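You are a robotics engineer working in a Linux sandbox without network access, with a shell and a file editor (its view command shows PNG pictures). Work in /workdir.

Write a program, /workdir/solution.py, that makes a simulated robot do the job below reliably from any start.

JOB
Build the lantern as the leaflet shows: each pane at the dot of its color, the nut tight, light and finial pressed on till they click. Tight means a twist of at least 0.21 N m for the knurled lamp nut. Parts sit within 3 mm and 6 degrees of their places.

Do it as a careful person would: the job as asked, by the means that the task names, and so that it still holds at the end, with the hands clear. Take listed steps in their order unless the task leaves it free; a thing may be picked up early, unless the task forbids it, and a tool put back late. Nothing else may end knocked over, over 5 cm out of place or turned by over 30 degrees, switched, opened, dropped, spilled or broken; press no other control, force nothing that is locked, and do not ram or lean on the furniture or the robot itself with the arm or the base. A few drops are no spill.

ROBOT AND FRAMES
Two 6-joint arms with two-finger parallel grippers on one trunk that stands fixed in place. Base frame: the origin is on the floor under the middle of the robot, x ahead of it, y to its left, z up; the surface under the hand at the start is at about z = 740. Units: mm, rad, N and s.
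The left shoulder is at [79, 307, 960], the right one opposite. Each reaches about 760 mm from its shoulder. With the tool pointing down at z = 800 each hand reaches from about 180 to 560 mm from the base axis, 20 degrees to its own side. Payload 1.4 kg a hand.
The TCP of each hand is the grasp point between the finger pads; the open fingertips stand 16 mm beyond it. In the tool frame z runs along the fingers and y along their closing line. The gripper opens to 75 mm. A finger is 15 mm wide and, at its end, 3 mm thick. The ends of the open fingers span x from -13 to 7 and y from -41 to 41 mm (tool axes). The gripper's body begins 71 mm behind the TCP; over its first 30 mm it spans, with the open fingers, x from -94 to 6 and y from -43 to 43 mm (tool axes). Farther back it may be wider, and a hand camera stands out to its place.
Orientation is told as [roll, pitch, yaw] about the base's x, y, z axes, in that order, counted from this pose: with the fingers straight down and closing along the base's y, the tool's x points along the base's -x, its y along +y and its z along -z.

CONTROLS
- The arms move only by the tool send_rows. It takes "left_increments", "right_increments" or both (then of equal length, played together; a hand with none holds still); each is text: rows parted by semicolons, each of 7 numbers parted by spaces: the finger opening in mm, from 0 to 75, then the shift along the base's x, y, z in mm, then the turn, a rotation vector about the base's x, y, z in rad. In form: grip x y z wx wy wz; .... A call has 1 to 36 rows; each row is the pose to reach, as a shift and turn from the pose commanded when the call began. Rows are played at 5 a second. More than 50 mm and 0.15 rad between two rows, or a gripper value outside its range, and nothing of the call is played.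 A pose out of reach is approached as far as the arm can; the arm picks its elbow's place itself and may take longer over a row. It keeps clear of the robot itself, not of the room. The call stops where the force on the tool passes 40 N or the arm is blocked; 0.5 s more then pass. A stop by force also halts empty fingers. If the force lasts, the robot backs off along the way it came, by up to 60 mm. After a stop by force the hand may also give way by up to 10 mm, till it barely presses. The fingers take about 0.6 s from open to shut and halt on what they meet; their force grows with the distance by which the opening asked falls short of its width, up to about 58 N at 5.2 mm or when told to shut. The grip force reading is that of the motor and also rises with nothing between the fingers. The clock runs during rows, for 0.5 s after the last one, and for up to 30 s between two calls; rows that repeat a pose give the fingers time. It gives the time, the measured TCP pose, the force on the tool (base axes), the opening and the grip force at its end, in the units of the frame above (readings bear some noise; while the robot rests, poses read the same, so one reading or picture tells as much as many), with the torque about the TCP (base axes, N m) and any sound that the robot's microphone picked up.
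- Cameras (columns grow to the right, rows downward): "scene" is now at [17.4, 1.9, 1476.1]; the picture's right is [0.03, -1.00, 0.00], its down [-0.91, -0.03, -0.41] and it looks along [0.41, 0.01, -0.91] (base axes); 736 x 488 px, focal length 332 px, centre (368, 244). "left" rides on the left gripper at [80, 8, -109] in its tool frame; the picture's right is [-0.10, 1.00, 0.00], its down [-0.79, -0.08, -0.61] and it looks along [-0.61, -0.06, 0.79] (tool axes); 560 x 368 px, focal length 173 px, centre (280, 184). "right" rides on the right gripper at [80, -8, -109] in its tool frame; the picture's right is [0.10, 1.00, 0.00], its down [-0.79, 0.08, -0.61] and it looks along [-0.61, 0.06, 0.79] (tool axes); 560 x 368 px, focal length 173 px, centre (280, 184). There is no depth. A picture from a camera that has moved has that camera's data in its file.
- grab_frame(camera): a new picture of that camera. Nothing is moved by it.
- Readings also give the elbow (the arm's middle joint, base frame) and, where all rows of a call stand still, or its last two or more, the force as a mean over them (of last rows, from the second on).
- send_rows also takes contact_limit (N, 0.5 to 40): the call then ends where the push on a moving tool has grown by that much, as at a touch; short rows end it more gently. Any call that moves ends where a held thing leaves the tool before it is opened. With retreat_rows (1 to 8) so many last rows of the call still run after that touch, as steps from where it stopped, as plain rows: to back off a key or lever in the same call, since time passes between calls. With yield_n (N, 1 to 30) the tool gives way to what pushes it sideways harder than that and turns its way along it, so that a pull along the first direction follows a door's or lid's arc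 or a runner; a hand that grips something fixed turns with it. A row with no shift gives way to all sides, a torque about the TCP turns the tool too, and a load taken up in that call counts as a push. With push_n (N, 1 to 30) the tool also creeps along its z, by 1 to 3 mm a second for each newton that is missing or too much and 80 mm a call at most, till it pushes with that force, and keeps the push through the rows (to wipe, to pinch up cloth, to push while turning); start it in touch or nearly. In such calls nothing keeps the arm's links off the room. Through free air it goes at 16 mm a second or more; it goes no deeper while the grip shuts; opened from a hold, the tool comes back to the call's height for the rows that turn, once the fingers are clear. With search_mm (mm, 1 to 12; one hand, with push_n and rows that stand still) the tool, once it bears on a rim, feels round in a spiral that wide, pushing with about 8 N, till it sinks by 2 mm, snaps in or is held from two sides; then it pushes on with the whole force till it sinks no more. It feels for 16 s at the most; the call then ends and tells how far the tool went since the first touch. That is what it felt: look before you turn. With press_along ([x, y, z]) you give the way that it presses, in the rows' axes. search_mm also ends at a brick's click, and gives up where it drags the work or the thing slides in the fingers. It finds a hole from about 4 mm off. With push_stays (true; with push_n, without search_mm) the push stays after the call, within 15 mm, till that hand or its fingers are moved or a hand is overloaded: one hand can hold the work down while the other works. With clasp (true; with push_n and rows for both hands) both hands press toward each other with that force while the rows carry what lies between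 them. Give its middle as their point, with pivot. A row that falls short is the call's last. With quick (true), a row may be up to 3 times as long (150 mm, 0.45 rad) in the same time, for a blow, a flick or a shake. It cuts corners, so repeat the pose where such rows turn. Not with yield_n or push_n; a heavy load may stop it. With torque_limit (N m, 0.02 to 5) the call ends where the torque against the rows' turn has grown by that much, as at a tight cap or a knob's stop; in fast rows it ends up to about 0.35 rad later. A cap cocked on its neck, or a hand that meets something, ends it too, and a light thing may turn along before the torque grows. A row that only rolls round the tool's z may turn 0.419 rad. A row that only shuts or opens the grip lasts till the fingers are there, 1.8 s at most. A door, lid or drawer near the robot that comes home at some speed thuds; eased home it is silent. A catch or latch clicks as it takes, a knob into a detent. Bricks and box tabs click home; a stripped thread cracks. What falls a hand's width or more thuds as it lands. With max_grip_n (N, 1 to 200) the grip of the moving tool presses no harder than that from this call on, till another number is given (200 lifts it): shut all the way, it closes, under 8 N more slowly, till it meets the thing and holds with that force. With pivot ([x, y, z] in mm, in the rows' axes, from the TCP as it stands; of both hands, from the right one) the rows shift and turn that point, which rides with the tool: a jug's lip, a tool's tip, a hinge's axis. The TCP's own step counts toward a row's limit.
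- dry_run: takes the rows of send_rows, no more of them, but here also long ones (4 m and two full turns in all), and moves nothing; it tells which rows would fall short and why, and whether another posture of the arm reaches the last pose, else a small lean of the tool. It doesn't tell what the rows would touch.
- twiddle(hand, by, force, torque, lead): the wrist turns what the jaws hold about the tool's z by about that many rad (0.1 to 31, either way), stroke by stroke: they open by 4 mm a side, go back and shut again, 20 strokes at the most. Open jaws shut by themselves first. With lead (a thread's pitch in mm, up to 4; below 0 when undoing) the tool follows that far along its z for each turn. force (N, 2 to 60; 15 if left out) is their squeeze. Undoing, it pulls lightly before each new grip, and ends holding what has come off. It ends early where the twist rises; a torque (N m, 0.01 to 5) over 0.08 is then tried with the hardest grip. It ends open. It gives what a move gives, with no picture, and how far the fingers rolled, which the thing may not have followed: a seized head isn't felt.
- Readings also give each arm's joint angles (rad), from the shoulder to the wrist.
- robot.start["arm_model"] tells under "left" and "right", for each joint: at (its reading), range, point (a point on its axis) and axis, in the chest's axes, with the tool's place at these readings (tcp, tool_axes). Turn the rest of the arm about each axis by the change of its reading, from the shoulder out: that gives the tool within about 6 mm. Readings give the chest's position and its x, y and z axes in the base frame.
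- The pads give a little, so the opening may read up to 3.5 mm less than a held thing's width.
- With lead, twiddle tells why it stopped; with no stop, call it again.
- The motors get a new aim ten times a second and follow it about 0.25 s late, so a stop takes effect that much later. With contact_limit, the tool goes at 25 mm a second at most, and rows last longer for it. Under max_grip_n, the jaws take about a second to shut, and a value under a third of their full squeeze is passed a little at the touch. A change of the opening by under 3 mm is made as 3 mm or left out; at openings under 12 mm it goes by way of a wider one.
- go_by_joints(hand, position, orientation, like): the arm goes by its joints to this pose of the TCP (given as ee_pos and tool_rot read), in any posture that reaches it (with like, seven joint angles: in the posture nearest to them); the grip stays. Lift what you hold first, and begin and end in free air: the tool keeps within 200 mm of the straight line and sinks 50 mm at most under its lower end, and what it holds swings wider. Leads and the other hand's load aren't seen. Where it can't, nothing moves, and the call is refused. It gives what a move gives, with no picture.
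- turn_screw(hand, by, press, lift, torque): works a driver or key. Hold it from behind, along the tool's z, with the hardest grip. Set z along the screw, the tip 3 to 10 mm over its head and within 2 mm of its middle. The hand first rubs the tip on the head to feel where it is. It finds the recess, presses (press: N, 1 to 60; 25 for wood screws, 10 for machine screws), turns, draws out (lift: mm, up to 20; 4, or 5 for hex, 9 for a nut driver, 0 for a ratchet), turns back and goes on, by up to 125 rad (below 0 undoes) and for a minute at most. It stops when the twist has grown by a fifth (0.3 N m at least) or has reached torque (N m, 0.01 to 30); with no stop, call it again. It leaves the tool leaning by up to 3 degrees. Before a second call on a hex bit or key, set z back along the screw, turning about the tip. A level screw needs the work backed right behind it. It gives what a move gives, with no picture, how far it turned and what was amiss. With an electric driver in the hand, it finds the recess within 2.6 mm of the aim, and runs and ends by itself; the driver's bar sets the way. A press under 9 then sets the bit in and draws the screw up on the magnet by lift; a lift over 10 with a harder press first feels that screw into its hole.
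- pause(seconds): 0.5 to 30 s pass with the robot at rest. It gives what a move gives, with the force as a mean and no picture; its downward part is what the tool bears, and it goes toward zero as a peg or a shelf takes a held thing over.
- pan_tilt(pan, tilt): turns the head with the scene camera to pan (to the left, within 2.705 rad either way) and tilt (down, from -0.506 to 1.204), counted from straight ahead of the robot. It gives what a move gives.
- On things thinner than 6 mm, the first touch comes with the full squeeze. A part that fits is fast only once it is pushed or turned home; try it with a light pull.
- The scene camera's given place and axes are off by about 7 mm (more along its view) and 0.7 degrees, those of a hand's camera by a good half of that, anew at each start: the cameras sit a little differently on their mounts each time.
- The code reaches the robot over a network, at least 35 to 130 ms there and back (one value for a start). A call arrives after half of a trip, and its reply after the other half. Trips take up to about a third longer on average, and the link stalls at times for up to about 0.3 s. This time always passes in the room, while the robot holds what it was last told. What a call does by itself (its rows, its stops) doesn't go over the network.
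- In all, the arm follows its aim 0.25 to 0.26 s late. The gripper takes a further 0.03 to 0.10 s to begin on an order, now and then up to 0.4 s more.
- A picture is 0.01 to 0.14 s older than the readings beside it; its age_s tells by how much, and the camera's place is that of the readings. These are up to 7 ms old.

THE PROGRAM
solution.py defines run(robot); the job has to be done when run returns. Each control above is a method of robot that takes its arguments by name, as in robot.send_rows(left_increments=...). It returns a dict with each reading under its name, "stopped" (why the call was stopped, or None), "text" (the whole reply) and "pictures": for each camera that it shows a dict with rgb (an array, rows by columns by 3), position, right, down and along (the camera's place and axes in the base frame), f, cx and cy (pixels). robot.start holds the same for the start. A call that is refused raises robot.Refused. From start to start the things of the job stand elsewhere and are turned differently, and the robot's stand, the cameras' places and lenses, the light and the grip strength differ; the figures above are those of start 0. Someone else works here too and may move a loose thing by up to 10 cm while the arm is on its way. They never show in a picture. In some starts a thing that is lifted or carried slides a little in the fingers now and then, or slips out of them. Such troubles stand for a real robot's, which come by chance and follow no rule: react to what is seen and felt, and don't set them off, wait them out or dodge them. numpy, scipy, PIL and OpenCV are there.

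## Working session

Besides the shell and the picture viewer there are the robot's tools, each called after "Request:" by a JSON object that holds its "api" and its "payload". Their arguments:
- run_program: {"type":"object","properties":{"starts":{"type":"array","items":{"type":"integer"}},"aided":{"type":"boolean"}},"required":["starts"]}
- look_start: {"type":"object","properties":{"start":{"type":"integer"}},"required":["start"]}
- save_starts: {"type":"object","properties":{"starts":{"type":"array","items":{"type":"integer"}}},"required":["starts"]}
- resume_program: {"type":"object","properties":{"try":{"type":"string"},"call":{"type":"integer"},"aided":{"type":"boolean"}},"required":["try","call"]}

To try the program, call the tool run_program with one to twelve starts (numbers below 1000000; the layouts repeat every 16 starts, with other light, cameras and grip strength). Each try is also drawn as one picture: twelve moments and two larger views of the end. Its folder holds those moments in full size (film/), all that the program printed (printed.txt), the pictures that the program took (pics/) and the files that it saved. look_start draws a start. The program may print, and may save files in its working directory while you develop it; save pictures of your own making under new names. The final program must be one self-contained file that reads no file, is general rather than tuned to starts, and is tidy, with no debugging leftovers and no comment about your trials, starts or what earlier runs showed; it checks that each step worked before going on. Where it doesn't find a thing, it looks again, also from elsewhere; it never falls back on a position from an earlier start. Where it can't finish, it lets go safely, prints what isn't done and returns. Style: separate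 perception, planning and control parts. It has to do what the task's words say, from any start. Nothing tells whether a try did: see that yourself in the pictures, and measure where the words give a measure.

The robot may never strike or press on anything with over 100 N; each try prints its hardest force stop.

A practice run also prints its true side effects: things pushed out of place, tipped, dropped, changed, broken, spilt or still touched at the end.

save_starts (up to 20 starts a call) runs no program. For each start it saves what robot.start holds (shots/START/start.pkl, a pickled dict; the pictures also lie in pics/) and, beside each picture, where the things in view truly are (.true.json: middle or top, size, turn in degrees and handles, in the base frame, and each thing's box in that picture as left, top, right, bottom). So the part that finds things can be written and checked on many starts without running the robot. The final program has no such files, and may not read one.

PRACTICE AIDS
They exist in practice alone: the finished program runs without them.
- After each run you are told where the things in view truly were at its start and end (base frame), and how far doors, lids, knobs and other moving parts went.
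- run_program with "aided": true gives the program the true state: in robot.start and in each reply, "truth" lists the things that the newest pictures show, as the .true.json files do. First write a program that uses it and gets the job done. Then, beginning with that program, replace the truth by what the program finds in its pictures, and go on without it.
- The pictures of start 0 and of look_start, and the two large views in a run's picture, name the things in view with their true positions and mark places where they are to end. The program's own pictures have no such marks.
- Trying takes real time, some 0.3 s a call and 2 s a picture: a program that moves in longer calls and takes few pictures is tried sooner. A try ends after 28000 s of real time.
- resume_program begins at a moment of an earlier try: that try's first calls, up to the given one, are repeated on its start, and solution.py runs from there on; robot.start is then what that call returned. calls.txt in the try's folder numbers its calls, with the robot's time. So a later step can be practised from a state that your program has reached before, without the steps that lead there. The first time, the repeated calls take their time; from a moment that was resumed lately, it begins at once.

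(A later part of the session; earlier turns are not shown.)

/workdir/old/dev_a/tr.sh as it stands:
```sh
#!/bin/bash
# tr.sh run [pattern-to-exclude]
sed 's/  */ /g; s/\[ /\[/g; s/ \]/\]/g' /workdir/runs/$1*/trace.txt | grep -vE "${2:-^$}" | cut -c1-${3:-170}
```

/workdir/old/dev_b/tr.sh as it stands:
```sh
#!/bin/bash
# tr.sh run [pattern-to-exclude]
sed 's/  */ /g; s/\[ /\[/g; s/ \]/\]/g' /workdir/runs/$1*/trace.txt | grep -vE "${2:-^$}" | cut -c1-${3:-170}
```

```bash
cd /workdir; cat dev/p8_skills.py
```

```text
# =============================================================================
# Control, part 2: moving both arms, and looking about.
# =============================================================================

class Mover:
    """Takes the arms from one free pose to another."""

    SPEED = 235.0

    def __init__(self, link, world):
        self.link, self.world = link, world

    def try_go(self, goals, grips=None, landing=None):
        """Move one or both arms to their goals, at the same time where they can; tells whether there was a way."""
        grips = {arm: (grips or {}).get(arm, arm.grip) for arm in goals}
        gaps = {arm: arm.gap if arm.load else grips[arm] for arm in goals}
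        routes = plan_routes(self.world, goals, gaps)
        if routes is None:
            return False
        rows = {arm: np.vstack([arm.still(2 * (arm.gap > gaps[arm] + 16)), arm.rows(legs, self.SPEED, arm is landing)])
                for arm, legs in routes.items()}
        if len(rows) == 2:
            second = list(rows)[1]
            delay = least_delay(*(arm_balls(arm, rows[arm], gaps[arm], arm.carried) for arm in rows))
            rows[second] = np.vstack([second.still(delay), rows[second]])
        note('  go', [(arm.name, len(routes[arm]), len(rows[arm])) for arm in rows])
        for arm in rows:
            arm.drift = np.eye(4)
        self.link.play({arm: arm.track(rows[arm], grips[arm]) for arm in rows})
        return True

    def go(self, arm, tool, grip=None, work=None, spots=()):
        """Move an arm; tells whether the other one has gone to one of the spots meanwhile.

        work are the poses that the arm will need next: it lands, and the other arm makes room for them.
        """
        other, landing = self.world.other(arm), None if work is None else arm
        grips = {} if grip is None else {arm: grip}
        for spot in itertools.islice(spots, 3):
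            if self.try_go({arm: tool} if np.allclose(spot, other.pose) else {other: spot, arm: tool}, grips, landing):
                return True
        needs = arm_balls(arm, arm.model.joints(np.array([tool] if work is None else work))[0], Hand.OPEN, arm.carried)
        in_the_way = distances_between(needs, arm_balls(other, other.angles, other.gap, other.carried)).min() < 20
        if (in_the_way or not self.try_go({arm: tool}, grips, landing)) \
                and not self.try_go({other: rest_pose(other), arm: tool}, grips, landing):
            self.rest()
            if not self.try_go({arm: tool}, grips, landing):
                raise Trouble(f"there is no free way for the {arm.name} arm")
        return False

    def rest(self):
        """Take both arms out of the head camera's way."""
        away = [arm for arm in self.world.arms if length((arm.pose - rest_pose(arm))[:3, 3]) > 30]
        if away and not self.try_go({arm: rest_pose(arm) for arm in away}):
            raise Trouble("there is no free way to the rest poses")


class Scout:
    """Finds out where things are."""

    FOUND = {"pane rack": 0.2}
    SHOWS = 0.35

    def __init__(self, link, world, mover):
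        self.link, self.world, self.mover = link, world, mover
        self.head_error = np.eye(4)
        self.views = []

    def survey(self):
        """Find the kit, and calibrate both arms on its base."""
        world = self.world
        for arm in world.arms:
            fit = fit_mount(View(self.link.readings["pictures"][arm.name]), arm.side, arm.gap)
            arm.model.set_mount(fit.values, fit.covariance)
            note('mount', arm.name, fit.quality(), fit.values[:3])
        world.things.append(Thing("unseen", np.eye(4)))
        self.mover.rest()
        world.things.pop()
        groups = {kind: as_delivered(kind) for kind in LOOKS if kind not in ("post", "pane")}
        world.places += [thing.place for group in groups.values() for thing in group[1:]]
        base = groups["base"][0]
        self.find_base(base)
        world.things.append(Thing("leaflet", find_leaflet(self.views[0])))
        missing = [group for group in list(groups.values())[1:] if not self.identify(self.views[0], group, 1)]
        close = [view for arm in world.arms for view in self.calibrate(arm, base)]
        for group in missing:
            self.look_for(group, rests=1)
        self.match_panes(base, close[::3])
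        return base

    def overview(self, pan=0.0):
        self.mover.rest()
        self.link.call("pan_tilt", pan=pan, tilt=1.15)
        view = self.link.picture("scene")
        view.pose = self.head_error @ view.pose
        return view

    def find_base(self, base):
        """Find the base with the head camera, and by its size put that camera's height right."""
        for pan in (0.0, 0.5, -0.5):
            view = self.overview(pan)
            if self.identify(view, [base], 1):
                motion, _ = locate([view], [base], [], 2.0, spread=(4, 4, 15, 0.01, 0.01, 0.03))
                self.head_error = frame(-UP * ((motion @ base.pose)[2, 3] - base.pose[2, 3]))
                view.pose, base.pose = self.head_error @ view.pose, levelled(motion, base.pose) @ base.pose
                return self.keep(view)
        raise Trouble("the base is nowhere to be seen")

    def keep(self, view):
        self.views.append(view)
        seen = shows(view, SPOTS, self.world.standing())
        self.world.bare[seen] |= view.sample(view.colours.bare.astype(np.float32), view.project(SPOTS[seen])) > 0.5

    def calibrate(self, arm, base):
        """Look at the base in several postures, to learn where the arm truly is; gives the views."""
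        views = []
        for _ in range(3):
            for tools in calibration_spots(arm, base):
                if len(tools) and self.world.room(arm, arm.model.joints(tools[0])[0], Hand.OPEN, others=World.NOBODY) > 20:
                    self.mover.go(arm, tools[0])
                    view = arm.picture()
                    seen, quality = sight(view, base, self.world.standing(), (9 if len(views) < 2 else 4) * DEG)
                    miss = length((view.pose @ seen - base.pose)[:3, 3])
                    note('cal', arm.name, quality, difference(view.pose @ seen, base.pose))
                    if quality > 0.45 and miss < (70 if len(views) < 2 else 25):
                        arm.model.learn(view.angles, seen, base.pose)
                        view.pose = base.pose @ inverse(seen)
                        views.append(view)
            if len(views) >= 7:
                return views
            self.look_again(base)
        raise Trouble(f"the {arm.name} camera does not see the base well enough")

    def match_panes(self, base, views):
        """Note for each pane the dot of its colour."""
        world = self.world
        panes, dots = world.of_kind("pane"), dot_hues(views, base, world.standing())
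        group, views = world.group(panes[0]), []
        for attempt in range(4):
            view = self.look_at(panes[2 + attempt].middle + UP * 50) if attempt else self.views[0]
            if view and set_right(view, group, world.standing())[1] > 0.25:
                views.append(view)
                order, lead = match_hues(pane_hues(views, panes, world.standing()), dots)
                note('hues', pane_hues(views, panes, world.standing()) / DEG, dots / DEG, order, lead)
                if lead > 0.2:
                    break
        if not views:
            raise Trouble("the colours of the panes cannot be seen")
        for pane, dot in zip(panes, order):
            pane.dot = dot

    def look_at(self, point):
        """A close picture of a point by the nearer free hand, or None."""
        for arm in sorted(self.world.arms, key=lambda arm: length(point - arm.model.linkage.root)):
            for tool in itertools.islice(look_spots(self.world, arm, point), 0 if arm.load else 3):
                if self.mover.try_go({arm: tool}) or self.mover.try_go({self.world.other(arm): rest_pose(self.world.other(arm)), arm: tool}):
                    return arm.picture()
        return None

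    def identify(self, view, group, rests=None):
        """Search one view for a group of things on the table, and note where it is; tells whether it was found."""
        world, thing = self.world, group[0]
        finds = search(view, group, world.standing(group), LOOKS[thing.kind][1][:rests])
        note('search', thing.kind, [round(find.score, 2) for find in finds[:4]], finds[0].pose[:3, 3] if finds else '')
        if not finds or finds[0].score < self.FOUND.get(thing.kind, 0.3):
            return False
        move_all(group, finds[0].pose @ inverse(thing.pose))
        world.things += [member for member in group if member not in world.things]
        thing.place, thing.seated = None, False
        thing.sure = thing.kind not in ("finial", "post") or view.focal < 250
        return True

    def find_in_place(self, view, thing):
        """Check whether a part that got lost has dropped into a place near by."""
        world = self.world
        for place in world.places:
            if place.kind == thing.kind and world.is_free(place) and length((place.pose - thing.pose)[:2, 3]) < 30:
                landmarks, others = world.group(place.carrier), world.standing([thing])
                if set_right(view, landmarks, others)[1] > self.SHOWS:
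                    pose, quality = fit_seated([view], Thing(thing.kind, place.pose), others, place.entry + 2)
                    note('in place?', quality, (pose - place.pose)[:3, 3])
                    if quality > 0.45:
                        thing.pose, thing.place, thing.sure = pose, place, True
                        thing.seated = pose[2, 3] - place.pose[2, 3] < 2
                        return True
        return False

    def look_again(self, thing):
        """Find a part or a fixture that is not where it was believed to be."""
        thing.place, self.views = None, []
        self.look_for(self.world.group(thing), thing.middle)

    def look_for(self, group, near=None, rests=None):
        """Search the table for a group of things, first where it is likeliest."""
        world, thing = self.world, group[0]
        chance = np.ones(len(SPOTS)) if near is None else 0.003 + np.exp(-((SPOTS - near)[:, :2] ** 2).sum(axis=1) / 90 ** 2)
        chance *= world.clearance(SPOTS + UP * 5, group) > 5
        neighbours, taken = cdist(SPOTS, SPOTS) < 110, len(self.views)
        for index in range(taken + 14):
            if index >= taken:
                point = SPOTS[np.argmax((neighbours @ chance) * (chance > 0.1 * chance.max()) + chance)]
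                from_head = near is not None and index == (0 if thing.shape.radius > 70 else 2)
                view = self.overview() if from_head else self.look_at(point)
                chance[np.linalg.norm(SPOTS - point, axis=1) < 50] *= 1.0 if from_head else 0.1
                if view is None:
                    continue
                self.keep(view)
            view = self.views[min(index, len(self.views) - 1)]
            if near is not None and self.find_in_place(view, thing) or self.identify(view, group, rests):
                if thing.sure or near is None:
                    return
                chance = 0.003 + np.exp(-((SPOTS - thing.middle)[:, :2] ** 2).sum(axis=1) / 40 ** 2)
                continue
            things, points = world.standing(group), SPOTS + UP * 5
            from_afar = np.linalg.norm(points - view.pose[:3, 3], axis=1) > 330
            chance *= np.where(patches(view, thing.kind, things, points), np.where(from_afar, 30.0, 0.3),
                               np.where(shows(view, points, things), 0.02, 1.0))
        raise Trouble(f"the {thing.kind} is nowhere to be seen")


# =============================================================================
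# Control, part 3: fitting parts. While one hand works, the other one's camera watches from the side.
# =============================================================================

class Fitter:
    """Picks parts and sets them in their places."""

    SHOWS = 0.3
    PRESS = 26.0

    def __init__(self, link, world, mover):
        self.link, self.world, self.mover = link, world, mover
        self.watched = False

    @staticmethod
    def lose(thing):
        thing.sure = False
        raise Trouble(f"the {thing.kind} is not where it was")

    def aim(self, arm, thing, radius):
        """Look at a thing from the hand above it, and put its pose and the arm's drift right."""
        view, things, group = arm.picture(), self.world.standing(), self.world.group(thing)
        view.pose = arm.drift @ view.pose
        round_one = len(group) == 1 and lean_of(thing.pose) < 0.3 and HANDLING[thing.kind].turns > 6
        turn = 0.0 if round_one else min(0.4 * radius / group[0].shape.radius, 0.25)
        dump('aim', self.world, arm, [view], thing=thing, radius=radius)
        motion, fit = locate([view], group, things, radius, turn, (3, 3, 2, 0.004, 0.004, 0.08))
        note('aim', thing.kind, fit.quality(), fit.counts, difference(motion @ thing.pose, thing.pose))
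        if fit.quality() < self.SHOWS:
            self.lose(group[0])
        level = levelled(motion, group[0].pose)
        move_all(group, level)
        arm.drift, view.pose = level @ inverse(motion) @ arm.drift, level @ inverse(motion) @ view.pose
        if len(group) > 1:
            motion, fit = locate([view], [thing], things, 2.0, spread=(1, 1, 0.5, 0.015, 0.015, 0.03))
            note('  own', fit.quality(), fit.counts, difference(motion @ thing.pose, thing.pose))
            if fit.quality() < 0.7 * self.SHOWS:
                self.lose(thing)
            thing.pose = motion @ thing.pose

    def pick(self, move):
        arm, thing, grip = move.arm, move.thing, move.grip
        lift = lift_for(thing)
        self.mover.go(arm, shifted(move.tool, UP * HOVER), opening(grip), column(move.tool, lift, 50))
        grasp = inverse(thing.pose) @ move.tool
        for radius, height in ((14.0, 9.0), (4.0, 0.0)):
            self.aim(arm, thing, radius)
            arm.come_down(shifted(inverse(arm.drift) @ thing.pose @ grasp, UP * height))
        miss = apply(inverse(arm.drift @ arm.pose) @ thing.pose @ grasp, Hand.PINCH) - Hand.PINCH
        arm.send(arm.still(2), 0, max_grip_n=HANDLING[thing.kind].squeeze)
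        note('shut', miss, brief(arm))
        if not max(1.2, grip.width - 5) < arm.gap < grip.width + 3:
            arm.rise(HOVER, opening(grip))
            self.lose(thing)
        arm.load, arm.width, arm.in_tool = thing, arm.gap, shifted(inverse(grip.pose), miss * (1, 0, 1))
        thing.place, thing.seated = None, False
        arm.rise(lift)

    def put(self, move):
        """Carry the held part to its place, set it in and let go."""
        arm, thing, place, other = move.arm, move.thing, move.place, self.world.other(move.arm)
        tool = place.pose @ move.spin @ inverse(arm.in_tool)
        spots = watch_spots(self.world, arm, tool, place) if place.carrier else ()
        self.watched = self.mover.go(arm, shifted(tool, UP * (place.entry + 15)), None, column(tool, place.entry + 25, 50), spots)
        if place.carrier:
            self.watched = self.watched or any(self.mover.try_go({other: spot}) for spot in itertools.islice(spots, 6))
            clicked = self.insert(move)
        else:
            arm.sink(25)
        arm.load = None
        thing.pose = place.pose @ move.spin
        thing.place, thing.sure = (place, True) if place.carrier else (None, False)
        arm.rise(HOVER, arm.gap + 16)
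        if place.carrier:
            self.check_seat(arm, thing, clicked)

    def pictures(self, arm):
        views = [arm.picture()]
        if self.watched:
            views.append(self.world.other(arm).picture())
            views[1].blockers.append((Hand.shape(arm.side, round(arm.gap)), inverse(views[1].pose) @ views[0].tool, 2.0))
        return views

    def measure(self, move, slide=2.5):
        """See how the held part stands to its fixture, and put both and the arm's drift right."""
        arm, landmarks, views = move.arm, self.world.group(move.place.carrier), self.pictures(move.arm)
        dump('measure', self.world, arm, views, landmarks=landmarks, slide=slide)
        for slide in (slide, 14.0):
            seen = fit_load(views, move.thing.kind, arm.in_tool, arm.model.mount(), landmarks, self.world.standing(), slide)
            note('  measure', seen.part, seen.marks, 'slid', difference(seen.slid @ landmarks[0].pose, landmarks[0].pose)[[0, 1, 5]],
                 'dG', difference(seen.in_tool, arm.in_tool), 'drift', difference(seen.tool, views[0].tool)[:3])
            if seen.marks < 0.8 * self.SHOWS:
                self.lose(landmarks[0])
            if seen.part > self.SHOWS:
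                move_all(landmarks, levelled(seen.slid, landmarks[0].pose))
                arm.in_tool, arm.drift = seen.in_tool, seen.tool @ inverse(views[0].tool)
                return
        raise Trouble(f"the {move.thing.kind} has shifted in the hand")

    @staticmethod
    def offset(move):
        """How far the held part's tip is from where it is to end."""
        return apply(move.arm.load_pose, move.place.tip) - apply(move.place.pose, move.place.tip)

    def align(self, move, height, tries=4):
        """Bring the held part to that height above its place, till its tip is seen to be over it."""
        arm, tolerance = move.arm, HANDLING[move.thing.kind].tolerance
        for attempt in range(tries):
            goal = shifted(move.place.pose @ move.spin, UP * height)
            arm.settle(inverse(arm.drift) @ goal @ inverse(arm.in_tool), apply(arm.in_tool, move.place.tip), 0.8 * tolerance)
            self.measure(move)
            miss = self.offset(move) - UP * height
            note('align', miss, difference(arm.load_pose, goal)[3:] / DEG)
            if length(miss[:2]) < tolerance * (1 + attempt / tries) and abs(miss[2]) < 2:
                break

    def insert(self, move):
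        """Lower the held part into its place, and press it home if it is one that clicks; tells whether it did."""
        arm, place, snap = move.arm, move.place, HANDLING[move.thing.kind].snap
        enough = min(place.gates[-1] - 3, snap + 8)
        gate = place.entry
        self.measure(move, 6.0)
        for attempt in range(5):
            self.align(move, gate + 3.5)
            for feel in (False, True):
                if feel:
                    arm.send(arm.still(3), search_mm=3, **arm.pushing(5))
                    note('felt', self.offset(move), brief(arm))
                arm.sink(self.offset(move)[2] + (-snap if snap else 2))
                note('sank', self.offset(move), brief(arm))
                if self.offset(move)[2] > enough:
                    self.measure(move)
                height = self.offset(move)[2]
                if height <= enough:
                    return snap > 0 and arm.press(height + 5, self.PRESS)
                gate = min((gate for gate in place.gates if gate > height - 3), default=place.entry)
                note('blocked', self.offset(move), gate)
                if height < gate - 3 or (move.thing.kind == "roof" and gate == place.gates[-1]):
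                    break
            arm.rise(gate + 8 - height, speed=50)
        raise Trouble(f"the {move.thing.kind} does not go in")

    def check_seat(self, arm, thing, clicked):
        """See whether a part that was let go sits in its place."""
        things, landmarks = self.world.standing(), self.world.group(thing)
        landmarks.remove(thing)
        views = self.pictures(arm)
        dump('seat', self.world, arm, views, thing=thing, landmarks=landmarks)
        views = [view for view in views if set_right(view, landmarks, things)[1] > 0.8 * self.SHOWS]
        if not views:
            self.lose(landmarks[0])
        pose, quality = fit_seated(views, thing, things)
        note('seat', thing.kind, clicked, len(views), quality, difference(pose, thing.pose))
        thing.seated = clicked or (quality > 0.7 * self.SHOWS and pose[2, 3] - thing.pose[2, 3] < 2)
        if not thing.seated:
            thing.pose = pose
            if quality <= 0.7 * self.SHOWS:
                self.lose(thing)
            raise Trouble(f"the {thing.kind} is not home")


class Screwer:
    """Turns the nut down its thread stroke by stroke, and tightens it. Headings are those of the tool about the rod."""

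    GAP = 48.0
    SNUG, TIGHT = 0.15, 0.3

    def __init__(self, world, mover, nut):
        self.world, self.mover, self.nut = world, mover, nut
        self.strokes = plan_strokes(world, nut)
        if self.strokes is None:
            raise Trouble("no hand can turn the nut")
        self.arm, self.start, self.heading = self.strokes.arm, self.strokes.high - 0.2, self.strokes.door
        self.bias = np.zeros(3)
        note('strokes', self.arm.name, np.array(self.strokes[2:]) / DEG)

    def tool_at(self, angle, lift=0.0):
        return inverse(self.arm.drift) @ upright(self.nut.pose[:3, 3] + UP * lift, angle) @ self.strokes.grip

    def arc(self, first, last, step, lift=0.0):
        count = max(1, math.ceil(abs(last - first) / step))
        return np.array([self.tool_at(angle, lift) for angle in np.linspace(first, last, count + 1)[1:]])

    def swing(self, tools, bias=0.0):
        """Open the fingers and go quickly round the rod."""
        tools[:, :3, 3] += np.linspace(0, 2, len(tools)).clip(0, 1)[:, None] * bias
        rows = self.arm.model.joints(tools)[0]
        self.arm.send(np.vstack([self.arm.still(1), rows, rows[-1]]), self.GAP, quick=True)

    def look(self):
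        """Put the arm's drift and the nut's height right."""
        arm, nut, things = self.arm, self.nut, self.world.standing()
        view, landmarks = arm.picture(), self.world.group(nut)
        view.pose = arm.drift @ view.pose
        dump('screw', self.world, arm, [view], landmarks=landmarks)
        motion, quality = set_right(view, landmarks, things)
        if quality < Fitter.SHOWS:
            Fitter.lose(landmarks[0])
        arm.drift = motion @ arm.drift
        nut.pose = shifted(nut.pose, UP * 0.5 * (fit_seated([view], nut, things, 1.1)[0] - nut.pose)[2, 3])
        note('  look', quality, 'nut', nut.pose[2, 3] - BASE_TOP, 'drift', difference(arm.drift @ arm.pose, arm.pose))

    def wind_up(self):
        """Go a little past the start of the stroke and come forward to it, till the nut is seen between the pads."""
        high = self.strokes.high
        for attempt in range(4):
            learning = attempt == 0 and self.heading < self.start - 2
            self.swing(np.concatenate([self.arc(self.heading, high, 0.36, 3.0), [self.tool_at(high, 3.0)],
                                       self.arc(high, self.start, 0.07)]), self.bias * learning)
            self.heading = self.start
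            self.look()
            miss = apply(self.tool_at(self.start), Hand.PINCH) - apply(self.arm.pose, Hand.PINCH)
            note('  swung', miss)
            self.bias += 0.8 * miss * learning
            if length(miss[:2]) < 2 and abs(miss[2]) < 1.3:
                break

    def stroke(self, snug):
        """Grip the nut and turn it, pressing a little; tells whether the twist ended it."""
        arm, tool = self.arm, self.arm.pose
        before = arm.reading("ft_torque")
        rows = arm.model.joints(self.arc(self.start, self.strokes.low, 0.06 if snug else 0.14))[0][:32]
        stopped = arm.send(np.vstack([arm.still(1), rows]), 0, max_grip_n=58, **arm.pushing(8 if snug else 3),
                           torque_limit=self.TIGHT if snug else self.SNUG)
        self.heading += wrap(difference(arm.pose, tool)[5] + 2) - 2
        note('stroke', snug, stopped, (self.start - self.heading) / DEG, before, brief(arm))
        if arm.gap < HANDLING["nut"].width - 5:
            Fitter.lose(self.nut)
        return stopped

    def screw_home(self):
        arm, nut, door = self.arm, self.nut, self.strokes.door
        arm.drift = np.eye(4)
        sweep = self.arc(self.strokes.low - 0.1, self.strokes.high, 0.4)
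        self.mover.go(arm, self.tool_at(door, HOVER), self.GAP, np.concatenate([sweep, [self.tool_at(door, HOVER)]]))
        self.look()
        arm.come_down(self.tool_at(door, 3.0))
        seat, snug, tight, run = BASE_TOP + NUT_SEAT, False, False, 0.0
        while not tight and run < THREAD_START - NUT_SEAT + 4 * PITCH:
            self.wind_up()
            stopped = self.stroke(snug)
            advance = PITCH * (self.start - self.heading) / (2 * math.pi)
            run += max(advance, 0.2)
            nut.pose[2, 3] = max(seat, nut.pose[2, 3] - advance)
            tight = snug and stopped and nut.pose[2, 3] < seat + 1.5
            snug = stopped or (snug and nut.pose[2, 3] < seat + 0.5)
        self.swing(self.arc(self.heading, door, 0.36, 3.0))
        arm.rise(HOVER)
        if not tight:
            raise Trouble("the nut does not come tight")
```

Request:
{"api": "run_program", "payload": {"starts": [0,2,4,8,9,10,11,12]}}

```text
start 0: the program ran to its end; ended at 474 s after 278 calls; force stops 0; side effects: none; picture: runs/030_start0/film.png
truly, at the start (base frame, mm): diffuser tube middle [516.0, -374.0, 770.0], turned 14.0 degrees; lantern post middle [415.0, 251.0, 807.0], turned -75.0 degrees; lantern post middle [427.0, 204.0, 807.0], turned -75.0 degrees; lantern post middle [439.0, 158.0, 807.0], turned -75.0 degrees; lantern post middle [461.0, 263.0, 807.0], turned -75.0 degrees; lantern post middle [473.0, 217.0, 807.0], turned -75.0 degrees; lantern post middle [486.0, 170.0, 807.0], turned -75.0 degrees; red resin pane middle [437.0, -234.0, 793.0], turned 12.0 degrees; orange resin pane middle [416.0, -134.0, 793.0], turned 12.0 degrees; yellow resin pane middle [452.0, -300.0, 793.0], turned 12.0 degrees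; green resin pane middle [430.0, -200.0, 793.0], turned 12.0 degrees; blue resin pane middle [445.0, -267.0, 793.0], turned 12.0 degrees; purple resin pane middle [423.0, -167.0, 793.0], turned 12.0 degrees; lantern roof middle [257.0, 257.0, 751.0], turned -31.0 degrees; roof cap middle [239.0, -102.0, 745.0], turned -145.0 degrees; resin bead middle [402.0, -376.0, 749.0], turned -157.0 degrees
truly, at the end (base frame, mm): diffuser tube middle [366.0, 9.0, 810.0], turned 89.0 degrees; lantern post middle [415.0, 251.0, 807.0], turned -75.0 degrees; lantern post middle [427.0, 204.0, 807.0], turned -75.0 degrees; lantern post middle [439.0, 158.0, 807.0], turned -75.0 degrees; lantern post middle [461.0, 263.0, 807.0], turned -75.0 degrees; lantern post middle [473.0, 217.0, 807.0], turned -75.0 degrees; lantern post middle [486.0, 170.0, 807.0], turned -75.0 degrees; red resin pane middle [437.0, -234.0, 793.0], turned 12.0 degrees; orange resin pane middle [416.0, -134.0, 793.0], turned 12.0 degrees; yellow resin pane middle [452.0, -300.0, 793.0], turned 12.0 degrees; green resin pane middle [430.0, -200.0, 793.0], turned 12.0 degrees; blue resin pane middle [445.0, -267.0, 793.0], turned 12.0 degrees; purple resin pane middle [423.0, -167.0, 793.0], turned 12.0 degrees; lantern roof middle [257.0, 257.0, 751.0], turned -31.0 degrees; roof cap middle [239.0, -102.0, 745.0], turned -145.0 degrees; resin bead middle [365.0, 9.0, 912.0], turned -59.0 degrees
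done: light
done: tube
done: bead
trouble: no hand can bring a finial to its place
trouble: no hand can bring a finial to its place
not done: finial, tightening the nut

start 2: the program ran to its end; ended at 303 s after 176 calls; force stops 0; side effects: none; picture: runs/030_start2/film.png
truly, at the start (base frame, mm): diffuser tube middle [236.0, -234.0, 770.0], turned -177.0 degrees; lantern post middle [491.0, 266.0, 807.0], turned -98.0 degrees; lantern post middle [484.0, 218.0, 807.0], turned -98.0 degrees; lantern post middle [476.0, 171.0, 807.0], turned -98.0 degrees; lantern post middle [538.0, 259.0, 807.0], turned -98.0 degrees; lantern post middle [531.0, 211.0, 807.0], turned -98.0 degrees; lantern post middle [524.0, 164.0, 807.0], turned -98.0 degrees; red resin pane middle [452.0, -266.0, 793.0], turned 19.0 degrees; orange resin pane middle [420.0, -170.0, 793.0], turned 19.0 degrees; yellow resin pane middle [474.0, -330.0, 793.0], turned 19.0 degrees; green resin pane middle [442.0, -234.0, 793.0], turned 19.0 degrees; blue resin pane middle [463.0, -298.0, 793.0], turned 19.0 degrees; purple resin pane middle [431.0, -202.0, 793.0], turned 19.0 degrees; lantern roof middle [319.0, 281.0, 751.0], turned 162.0 degrees; roof cap middle [591.0, 22.0, 745.0], turned 167.0 degrees; resin bead middle [370.0, -415.0, 749.0], turned 154.0 degrees
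truly, at the end (base frame, mm): diffuser tube middle [421.0, 2.0, 815.0], turned -119.0 degrees; lantern post middle [491.0, 266.0, 807.0], turned -98.0 degrees; lantern post middle [484.0, 218.0, 807.0], turned -98.0 degrees; lantern post middle [476.0, 171.0, 807.0], turned -98.0 degrees; lantern post middle [538.0, 259.0, 807.0], turned -98.0 degrees; lantern post middle [531.0, 211.0, 807.0], turned -98.0 degrees; lantern post middle [524.0, 164.0, 807.0], turned -98.0 degrees; red resin pane middle [452.0, -266.0, 793.0], turned 19.0 degrees; orange resin pane middle [420.0, -170.0, 793.0], turned 19.0 degrees; yellow resin pane middle [474.0, -330.0, 793.0], turned 19.0 degrees; green resin pane middle [442.0, -234.0, 793.0], turned 19.0 degrees; blue resin pane middle [463.0, -298.0, 793.0], turned 19.0 degrees; purple resin pane middle [431.0, -202.0, 793.0], turned 19.0 degrees; lantern roof middle [319.0, 281.0, 751.0], turned 162.0 degrees; roof cap middle [591.0, 22.0, 745.0], turned 167.0 degrees; resin bead middle [370.0, -415.0, 749.0], turned 154.0 degrees
done: light
trouble: the tube is not where it was
trouble: the tube is not where it was
not done: tube, bead, finial, tightening the nut

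start 4: the program ran to its end; ended at 464 s after 265 calls; force stops 0; side effects: none; picture: runs/030_start4/film.png
truly, at the start (base frame, mm): diffuser tube middle [591.0, 133.0, 770.0], turned -160.0 degrees; lantern post middle [543.0, 358.0, 807.0], turned -125.0 degrees; lantern post middle [515.0, 319.0, 807.0], turned -125.0 degrees; lantern post middle [488.0, 280.0, 807.0], turned -125.0 degrees; lantern post middle [582.0, 331.0, 807.0], turned -125.0 degrees; lantern post middle [555.0, 292.0, 807.0], turned -125.0 degrees; lantern post middle [527.0, 252.0, 807.0], turned -125.0 degrees; red resin pane middle [502.0, -149.0, 793.0], turned 1.0 degrees; orange resin pane middle [500.0, -48.0, 793.0], turned 1.0 degrees; yellow resin pane middle [504.0, -217.0, 793.0], turned 1.0 degrees; green resin pane middle [501.0, -115.0, 793.0], turned 1.0 degrees; blue resin pane middle [503.0, -183.0, 793.0], turned 1.0 degrees; purple resin pane middle [500.0, -82.0, 793.0], turned 1.0 degrees; lantern roof middle [350.0, 362.0, 751.0], turned -175.0 degrees; roof cap middle [369.0, -280.0, 745.0], turned 77.0 degrees; resin bead middle [233.0, -187.0, 749.0], turned -109.0 degrees
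truly, at the end (base frame, mm): diffuser tube middle [591.0, 133.0, 770.0], turned -160.0 degrees; lantern post middle [543.0, 358.0, 807.0], turned -125.0 degrees; lantern post middle [515.0, 319.0, 807.0], turned -125.0 degrees; lantern post middle [488.0, 280.0, 807.0], turned -125.0 degrees; lantern post middle [582.0, 331.0, 807.0], turned -125.0 degrees; lantern post middle [555.0, 292.0, 807.0], turned -125.0 degrees; lantern post middle [527.0, 252.0, 807.0], turned -125.0 degrees; red resin pane middle [522.0, -178.0, 793.0], turned -5.0 degrees; orange resin pane middle [530.0, -76.0, 794.0], turned -5.0 degrees; yellow resin pane middle [516.0, -244.0, 793.0], turned -5.0 degrees; green resin pane middle [525.0, -143.0, 793.0], turned -5.0 degrees; blue resin pane middle [519.0, -210.0, 793.0], turned -5.0 degrees; purple resin pane middle [528.0, -109.0, 793.0], turned -5.0 degrees; lantern roof middle [350.0, 362.0, 751.0], turned -175.0 degrees; roof cap middle [369.0, -280.0, 745.0], turned 77.0 degrees; resin bead middle [233.0, -187.0, 749.0], turned -109.0 degrees
trouble: the base is not where it was
trouble: an arm was held up: out of reach
not done: light, tube, bead, finial, tightening the nut

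start 8: the program ran to its end; ended at 355 s after 191 calls; force stops 0; side effects: none; picture: runs/030_start8/film.png
truly, at the start (base frame, mm): diffuser tube middle [262.0, -131.0, 770.0], turned -43.0 degrees; lantern post middle [524.0, 339.0, 807.0], turned -103.0 degrees; lantern post middle [513.0, 292.0, 807.0], turned -103.0 degrees; lantern post middle [502.0, 245.0, 807.0], turned -103.0 degrees; lantern post middle [571.0, 328.0, 807.0], turned -103.0 degrees; lantern post middle [560.0, 281.0, 807.0], turned -103.0 degrees; lantern post middle [549.0, 234.0, 807.0], turned -103.0 degrees; red resin pane middle [441.0, -237.0, 793.0], turned 2.0 degrees; orange resin pane middle [438.0, -135.0, 793.0], turned 2.0 degrees; yellow resin pane middle [443.0, -305.0, 793.0], turned 2.0 degrees; green resin pane middle [440.0, -203.0, 793.0], turned 2.0 degrees; blue resin pane middle [442.0, -271.0, 793.0], turned 2.0 degrees; purple resin pane middle [439.0, -169.0, 793.0], turned 2.0 degrees; lantern roof middle [331.0, 303.0, 751.0], turned -128.0 degrees; roof cap middle [627.0, -200.0, 745.0], turned -39.0 degrees; resin bead middle [292.0, 124.0, 749.0], turned 146.0 degrees
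truly, at the end (base frame, mm): diffuser tube middle [417.0, 52.0, 815.0], turned -30.0 degrees; lantern post middle [524.0, 339.0, 807.0], turned -103.0 degrees; lantern post middle [513.0, 292.0, 807.0], turned -103.0 degrees; lantern post middle [502.0, 245.0, 807.0], turned -103.0 degrees; lantern post middle [571.0, 328.0, 807.0], turned -103.0 degrees; lantern post middle [560.0, 281.0, 807.0], turned -103.0 degrees; lantern post middle [549.0, 234.0, 807.0], turned -103.0 degrees; red resin pane middle [441.0, -237.0, 793.0], turned 2.0 degrees; orange resin pane middle [438.0, -135.0, 793.0], turned 2.0 degrees; yellow resin pane middle [443.0, -305.0, 793.0], turned 2.0 degrees; green resin pane middle [440.0, -203.0, 793.0], turned 2.0 degrees; blue resin pane middle [442.0, -271.0, 793.0], turned 2.0 degrees; purple resin pane middle [439.0, -169.0, 793.0], turned 2.0 degrees; lantern roof middle [331.0, 303.0, 751.0], turned -128.0 degrees; roof cap middle [627.0, -200.0, 745.0], turned -39.0 degrees; resin bead middle [292.0, 124.0, 749.0], turned 146.0 degrees
done: light
trouble: the tube is not home
trouble: the tube is not where it was
not done: tube, bead, finial, tightening the nut

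start 9: the program ran to its end; ended at 229 s after 141 calls; force stops 1, the hardest at 57 N; side effects: none; picture: runs/030_start9/film.png
truly, at the start (base frame, mm): diffuser tube middle [600.0, -141.0, 770.0], turned -160.0 degrees; lantern post middle [480.0, 268.0, 807.0], turned -105.0 degrees; lantern post middle [468.0, 222.0, 807.0], turned -105.0 degrees; lantern post middle [455.0, 175.0, 807.0], turned -105.0 degrees; lantern post middle [526.0, 256.0, 807.0], turned -105.0 degrees; lantern post middle [514.0, 210.0, 807.0], turned -105.0 degrees; lantern post middle [502.0, 163.0, 807.0], turned -105.0 degrees; red resin pane middle [495.0, -302.0, 793.0], turned 0.0 degrees; orange resin pane middle [495.0, -200.0, 793.0], turned 0.0 degrees; yellow resin pane middle [495.0, -370.0, 793.0], turned 0.0 degrees; green resin pane middle [495.0, -268.0, 793.0], turned 0.0 degrees; blue resin pane middle [495.0, -336.0, 793.0], turned 0.0 degrees; purple resin pane middle [495.0, -234.0, 793.0], turned 0.0 degrees; lantern roof middle [317.0, 225.0, 751.0], turned -81.0 degrees; roof cap middle [402.0, -215.0, 745.0], turned 62.0 degrees; resin bead middle [341.0, -221.0, 749.0], turned 55.0 degrees
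truly, at the end (base frame, mm): diffuser tube middle [600.0, -141.0, 770.0], turned -160.0 degrees; lantern post middle [480.0, 268.0, 807.0], turned -105.0 degrees; lantern post middle [468.0, 222.0, 807.0], turned -105.0 degrees; lantern post middle [455.0, 175.0, 807.0], turned -105.0 degrees; lantern post middle [526.0, 256.0, 807.0], turned -105.0 degrees; lantern post middle [514.0, 210.0, 807.0], turned -105.0 degrees; lantern post middle [502.0, 163.0, 807.0], turned -105.0 degrees; red resin pane middle [495.0, -302.0, 793.0], turned 0.0 degrees; orange resin pane middle [495.0, -200.0, 793.0], turned 0.0 degrees; yellow resin pane middle [495.0, -370.0, 793.0], turned 0.0 degrees; green resin pane middle [495.0, -268.0, 793.0], turned 0.0 degrees; blue resin pane middle [495.0, -336.0, 793.0], turned 0.0 degrees; purple resin pane middle [495.0, -234.0, 793.0], turned 0.0 degrees; lantern roof middle [317.0, 225.0, 751.0], turned -81.0 degrees; roof cap middle [402.0, -215.0, 745.0], turned 62.0 degrees; resin bead middle [341.0, -221.0, 749.0], turned 55.0 degrees
trouble: the base is not where it was
trouble: an arm was held up: stopped in row 5 (right hand): the force on the tool passed its limit at 57 N (the readings are from after the stop); the commanded pose is now the measured one
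not done: light, tube, bead, finial, tightening the nut

start 10: the program ran to its end; ended at 404 s after 227 calls; force stops 2, the hardest at 48 N; side effects: glow light is still touched; picture: runs/030_start10/film.png
truly, at the start (base frame, mm): diffuser tube middle [200.0, -137.0, 770.0], turned 112.0 degrees; lantern post middle [473.0, 183.0, 807.0], turned -115.0 degrees; lantern post middle [452.0, 140.0, 807.0], turned -115.0 degrees; lantern post middle [432.0, 96.0, 807.0], turned -115.0 degrees; lantern post middle [516.0, 163.0, 807.0], turned -115.0 degrees; lantern post middle [496.0, 119.0, 807.0], turned -115.0 degrees; lantern post middle [475.0, 76.0, 807.0], turned -115.0 degrees; red resin pane middle [504.0, -329.0, 793.0], turned 12.0 degrees; orange resin pane middle [482.0, -229.0, 793.0], turned 12.0 degrees; yellow resin pane middle [518.0, -396.0, 793.0], turned 12.0 degrees; green resin pane middle [497.0, -296.0, 793.0], turned 12.0 degrees; blue resin pane middle [511.0, -362.0, 793.0], turned 12.0 degrees; purple resin pane middle [489.0, -263.0, 793.0], turned 12.0 degrees; lantern roof middle [301.0, 263.0, 751.0], turned -86.0 degrees; roof cap middle [188.0, -348.0, 745.0], turned 111.0 degrees; resin bead middle [276.0, -436.0, 749.0], turned 15.0 degrees
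truly, at the end (base frame, mm): diffuser tube middle [200.0, -137.0, 770.0], turned 112.0 degrees; lantern post middle [473.0, 183.0, 807.0], turned -115.0 degrees; lantern post middle [452.0, 140.0, 807.0], turned -115.0 degrees; lantern post middle [432.0, 96.0, 807.0], turned -115.0 degrees; lantern post middle [516.0, 163.0, 807.0], turned -115.0 degrees; lantern post middle [496.0, 119.0, 807.0], turned -115.0 degrees; lantern post middle [475.0, 76.0, 807.0], turned -115.0 degrees; red resin pane middle [504.0, -329.0, 793.0], turned 12.0 degrees; orange resin pane middle [482.0, -229.0, 793.0], turned 12.0 degrees; yellow resin pane middle [518.0, -396.0, 793.0], turned 12.0 degrees; green resin pane middle [497.0, -296.0, 793.0], turned 12.0 degrees; blue resin pane middle [511.0, -362.0, 793.0], turned 12.0 degrees; purple resin pane middle [489.0, -263.0, 793.0], turned 12.0 degrees; lantern roof middle [301.0, 263.0, 751.0], turned -86.0 degrees; roof cap middle [188.0, -348.0, 745.0], turned 111.0 degrees; resin bead middle [276.0, -436.0, 749.0], turned 15.0 degrees
trouble: an arm was held up: out of reach
trouble: an arm was held up: stopped in row 4 (right hand): the force on the tool passed its limit at 48 N (the readings are from after the stop); the commanded pose is now the measured one
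trouble: an arm was held up: stopped in row 5 (right hand): the force on the tool passed its limit at 47 N (the readings are from after the stop); the commanded pose is now the measured one
not done: light, tube, bead, finial, tightening the nut

start 11: the program ran to its end; ended at 346 s after 208 calls; force stops 1, the hardest at 47 N; side effects: none; picture: runs/030_start11/film.png
truly, at the start (base frame, mm): diffuser tube middle [296.0, 39.0, 770.0], turned -24.0 degrees; lantern post middle [491.0, 360.0, 807.0], turned -77.0 degrees; lantern post middle [501.0, 313.0, 807.0], turned -77.0 degrees; lantern post middle [512.0, 266.0, 807.0], turned -77.0 degrees; lantern post middle [537.0, 370.0, 807.0], turned -77.0 degrees; lantern post middle [548.0, 323.0, 807.0], turned -77.0 degrees; lantern post middle [559.0, 277.0, 807.0], turned -77.0 degrees; red resin pane middle [526.0, -182.0, 793.0], turned 9.0 degrees; orange resin pane middle [511.0, -81.0, 793.0], turned 9.0 degrees; yellow resin pane middle [536.0, -249.0, 793.0], turned 9.0 degrees; green resin pane middle [521.0, -148.0, 793.0], turned 9.0 degrees; blue resin pane middle [531.0, -215.0, 793.0], turned 9.0 degrees; purple resin pane middle [516.0, -114.0, 793.0], turned 9.0 degrees; lantern roof middle [330.0, 353.0, 751.0], turned 20.0 degrees; roof cap middle [646.0, -122.0, 745.0], turned 47.0 degrees; resin bead middle [301.0, 180.0, 749.0], turned -14.0 degrees
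truly, at the end (base frame, mm): diffuser tube middle [296.0, 39.0, 770.0], turned -24.0 degrees; lantern post middle [491.0, 360.0, 807.0], turned -77.0 degrees; lantern post middle [501.0, 313.0, 807.0], turned -77.0 degrees; lantern post middle [512.0, 266.0, 807.0], turned -77.0 degrees; lantern post middle [537.0, 370.0, 807.0], turned -77.0 degrees; lantern post middle [548.0, 323.0, 807.0], turned -77.0 degrees; lantern post middle [559.0, 277.0, 807.0], turned -77.0 degrees; red resin pane middle [526.0, -182.0, 793.0], turned 9.0 degrees; orange resin pane middle [511.0, -81.0, 793.0], turned 9.0 degrees; yellow resin pane middle [536.0, -249.0, 793.0], turned 9.0 degrees; green resin pane middle [521.0, -148.0, 793.0], turned 9.0 degrees; blue resin pane middle [531.0, -215.0, 793.0], turned 9.0 degrees; purple resin pane middle [516.0, -114.0, 793.0], turned 9.0 degrees; lantern roof middle [330.0, 353.0, 751.0], turned 20.0 degrees; roof cap middle [646.0, -122.0, 745.0], turned 47.0 degrees; resin bead middle [301.0, 180.0, 749.0], turned -14.0 degrees
trouble: an arm was held up: out of reach
trouble: an arm was held up: stopped in row 5 (left hand): the force on the tool passed its limit at 47 N (the readings are from after the stop); the commanded pose is now the measured one
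not done: light, tube, bead, finial, tightening the nut

start 12: the program ran to its end; ended at 370 s after 207 calls; force stops 0; side effects: none; picture: runs/030_start12/film.png
truly, at the start (base frame, mm): diffuser tube middle [387.0, -487.0, 770.0], turned -168.0 degrees; lantern post middle [541.0, 204.0, 807.0], turned -116.0 degrees; lantern post middle [519.0, 160.0, 807.0], turned -116.0 degrees; lantern post middle [498.0, 117.0, 807.0], turned -116.0 degrees; lantern post middle [584.0, 182.0, 807.0], turned -116.0 degrees; lantern post middle [562.0, 139.0, 807.0], turned -116.0 degrees; lantern post middle [541.0, 96.0, 807.0], turned -116.0 degrees; red resin pane middle [477.0, -393.0, 793.0], turned -11.0 degrees; orange resin pane middle [495.0, -292.0, 793.0], turned -11.0 degrees; yellow resin pane middle [464.0, -459.0, 793.0], turned -11.0 degrees; green resin pane middle [483.0, -359.0, 793.0], turned -11.0 degrees; blue resin pane middle [470.0, -426.0, 793.0], turned -11.0 degrees; purple resin pane middle [489.0, -326.0, 793.0], turned -11.0 degrees; lantern roof middle [341.0, 223.0, 751.0], turned -34.0 degrees; roof cap middle [344.0, -400.0, 745.0], turned 139.0 degrees; resin bead middle [655.0, -337.0, 749.0], turned 133.0 degrees
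truly, at the end (base frame, mm): diffuser tube middle [426.0, -90.0, 816.0], turned -70.0 degrees; lantern post middle [541.0, 204.0, 807.0], turned -116.0 degrees; lantern post middle [519.0, 160.0, 807.0], turned -116.0 degrees; lantern post middle [498.0, 117.0, 807.0], turned -116.0 degrees; lantern post middle [584.0, 182.0, 807.0], turned -116.0 degrees; lantern post middle [562.0, 139.0, 807.0], turned -116.0 degrees; lantern post middle [541.0, 96.0, 807.0], turned -116.0 degrees; red resin pane middle [477.0, -393.0, 793.0], turned -11.0 degrees; orange resin pane middle [495.0, -292.0, 793.0], turned -11.0 degrees; yellow resin pane middle [464.0, -459.0, 793.0], turned -11.0 degrees; green resin pane middle [483.0, -359.0, 793.0], turned -11.0 degrees; blue resin pane middle [470.0, -426.0, 793.0], turned -11.0 degrees; purple resin pane middle [489.0, -326.0, 793.0], turned -11.0 degrees; lantern roof middle [341.0, 223.0, 751.0], turned -34.0 degrees; roof cap middle [344.0, -400.0, 745.0], turned 139.0 degrees; resin bead middle [655.0, -337.0, 749.0], turned 133.0 degrees
done: light
trouble: the tube is not home
trouble: the tube is not home
not done: tube, bead, finial, tightening the nut
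```

```bash
cd /workdir; cat dev/tr.sh; for s in 0 2 8 12; do echo == $s; grep -hE "^(LOWER|AT|PUSH|TROUBLE|seat|align)" runs/030_start$s/*.txt | cut -c1-210; done; ls runs/030_start0
```

```text
#!/bin/bash
# tr.sh run [pattern-to-exclude] [width]
f=$(ls -d /workdir/runs/$1/trace.txt /workdir/mruns/$1/trace.txt 2>/dev/null)
[ -z "$f" ] && f=$(ls -d /workdir/runs/$1*/trace.txt /workdir/mruns/$1*/trace.txt 2>/dev/null)
sed 's/  */ /g; s/\[ /\[/g; s/ \]/\]/g' $f | grep -vE "${2:-^$}" | cut -c1-${3:-170}
== 0
== 2
== 8
== 12
calls.txt
cks.pkl
dumps.pkl
film
film.png
log.pkl
pics
printed.txt
solution.py
trace.txt
```

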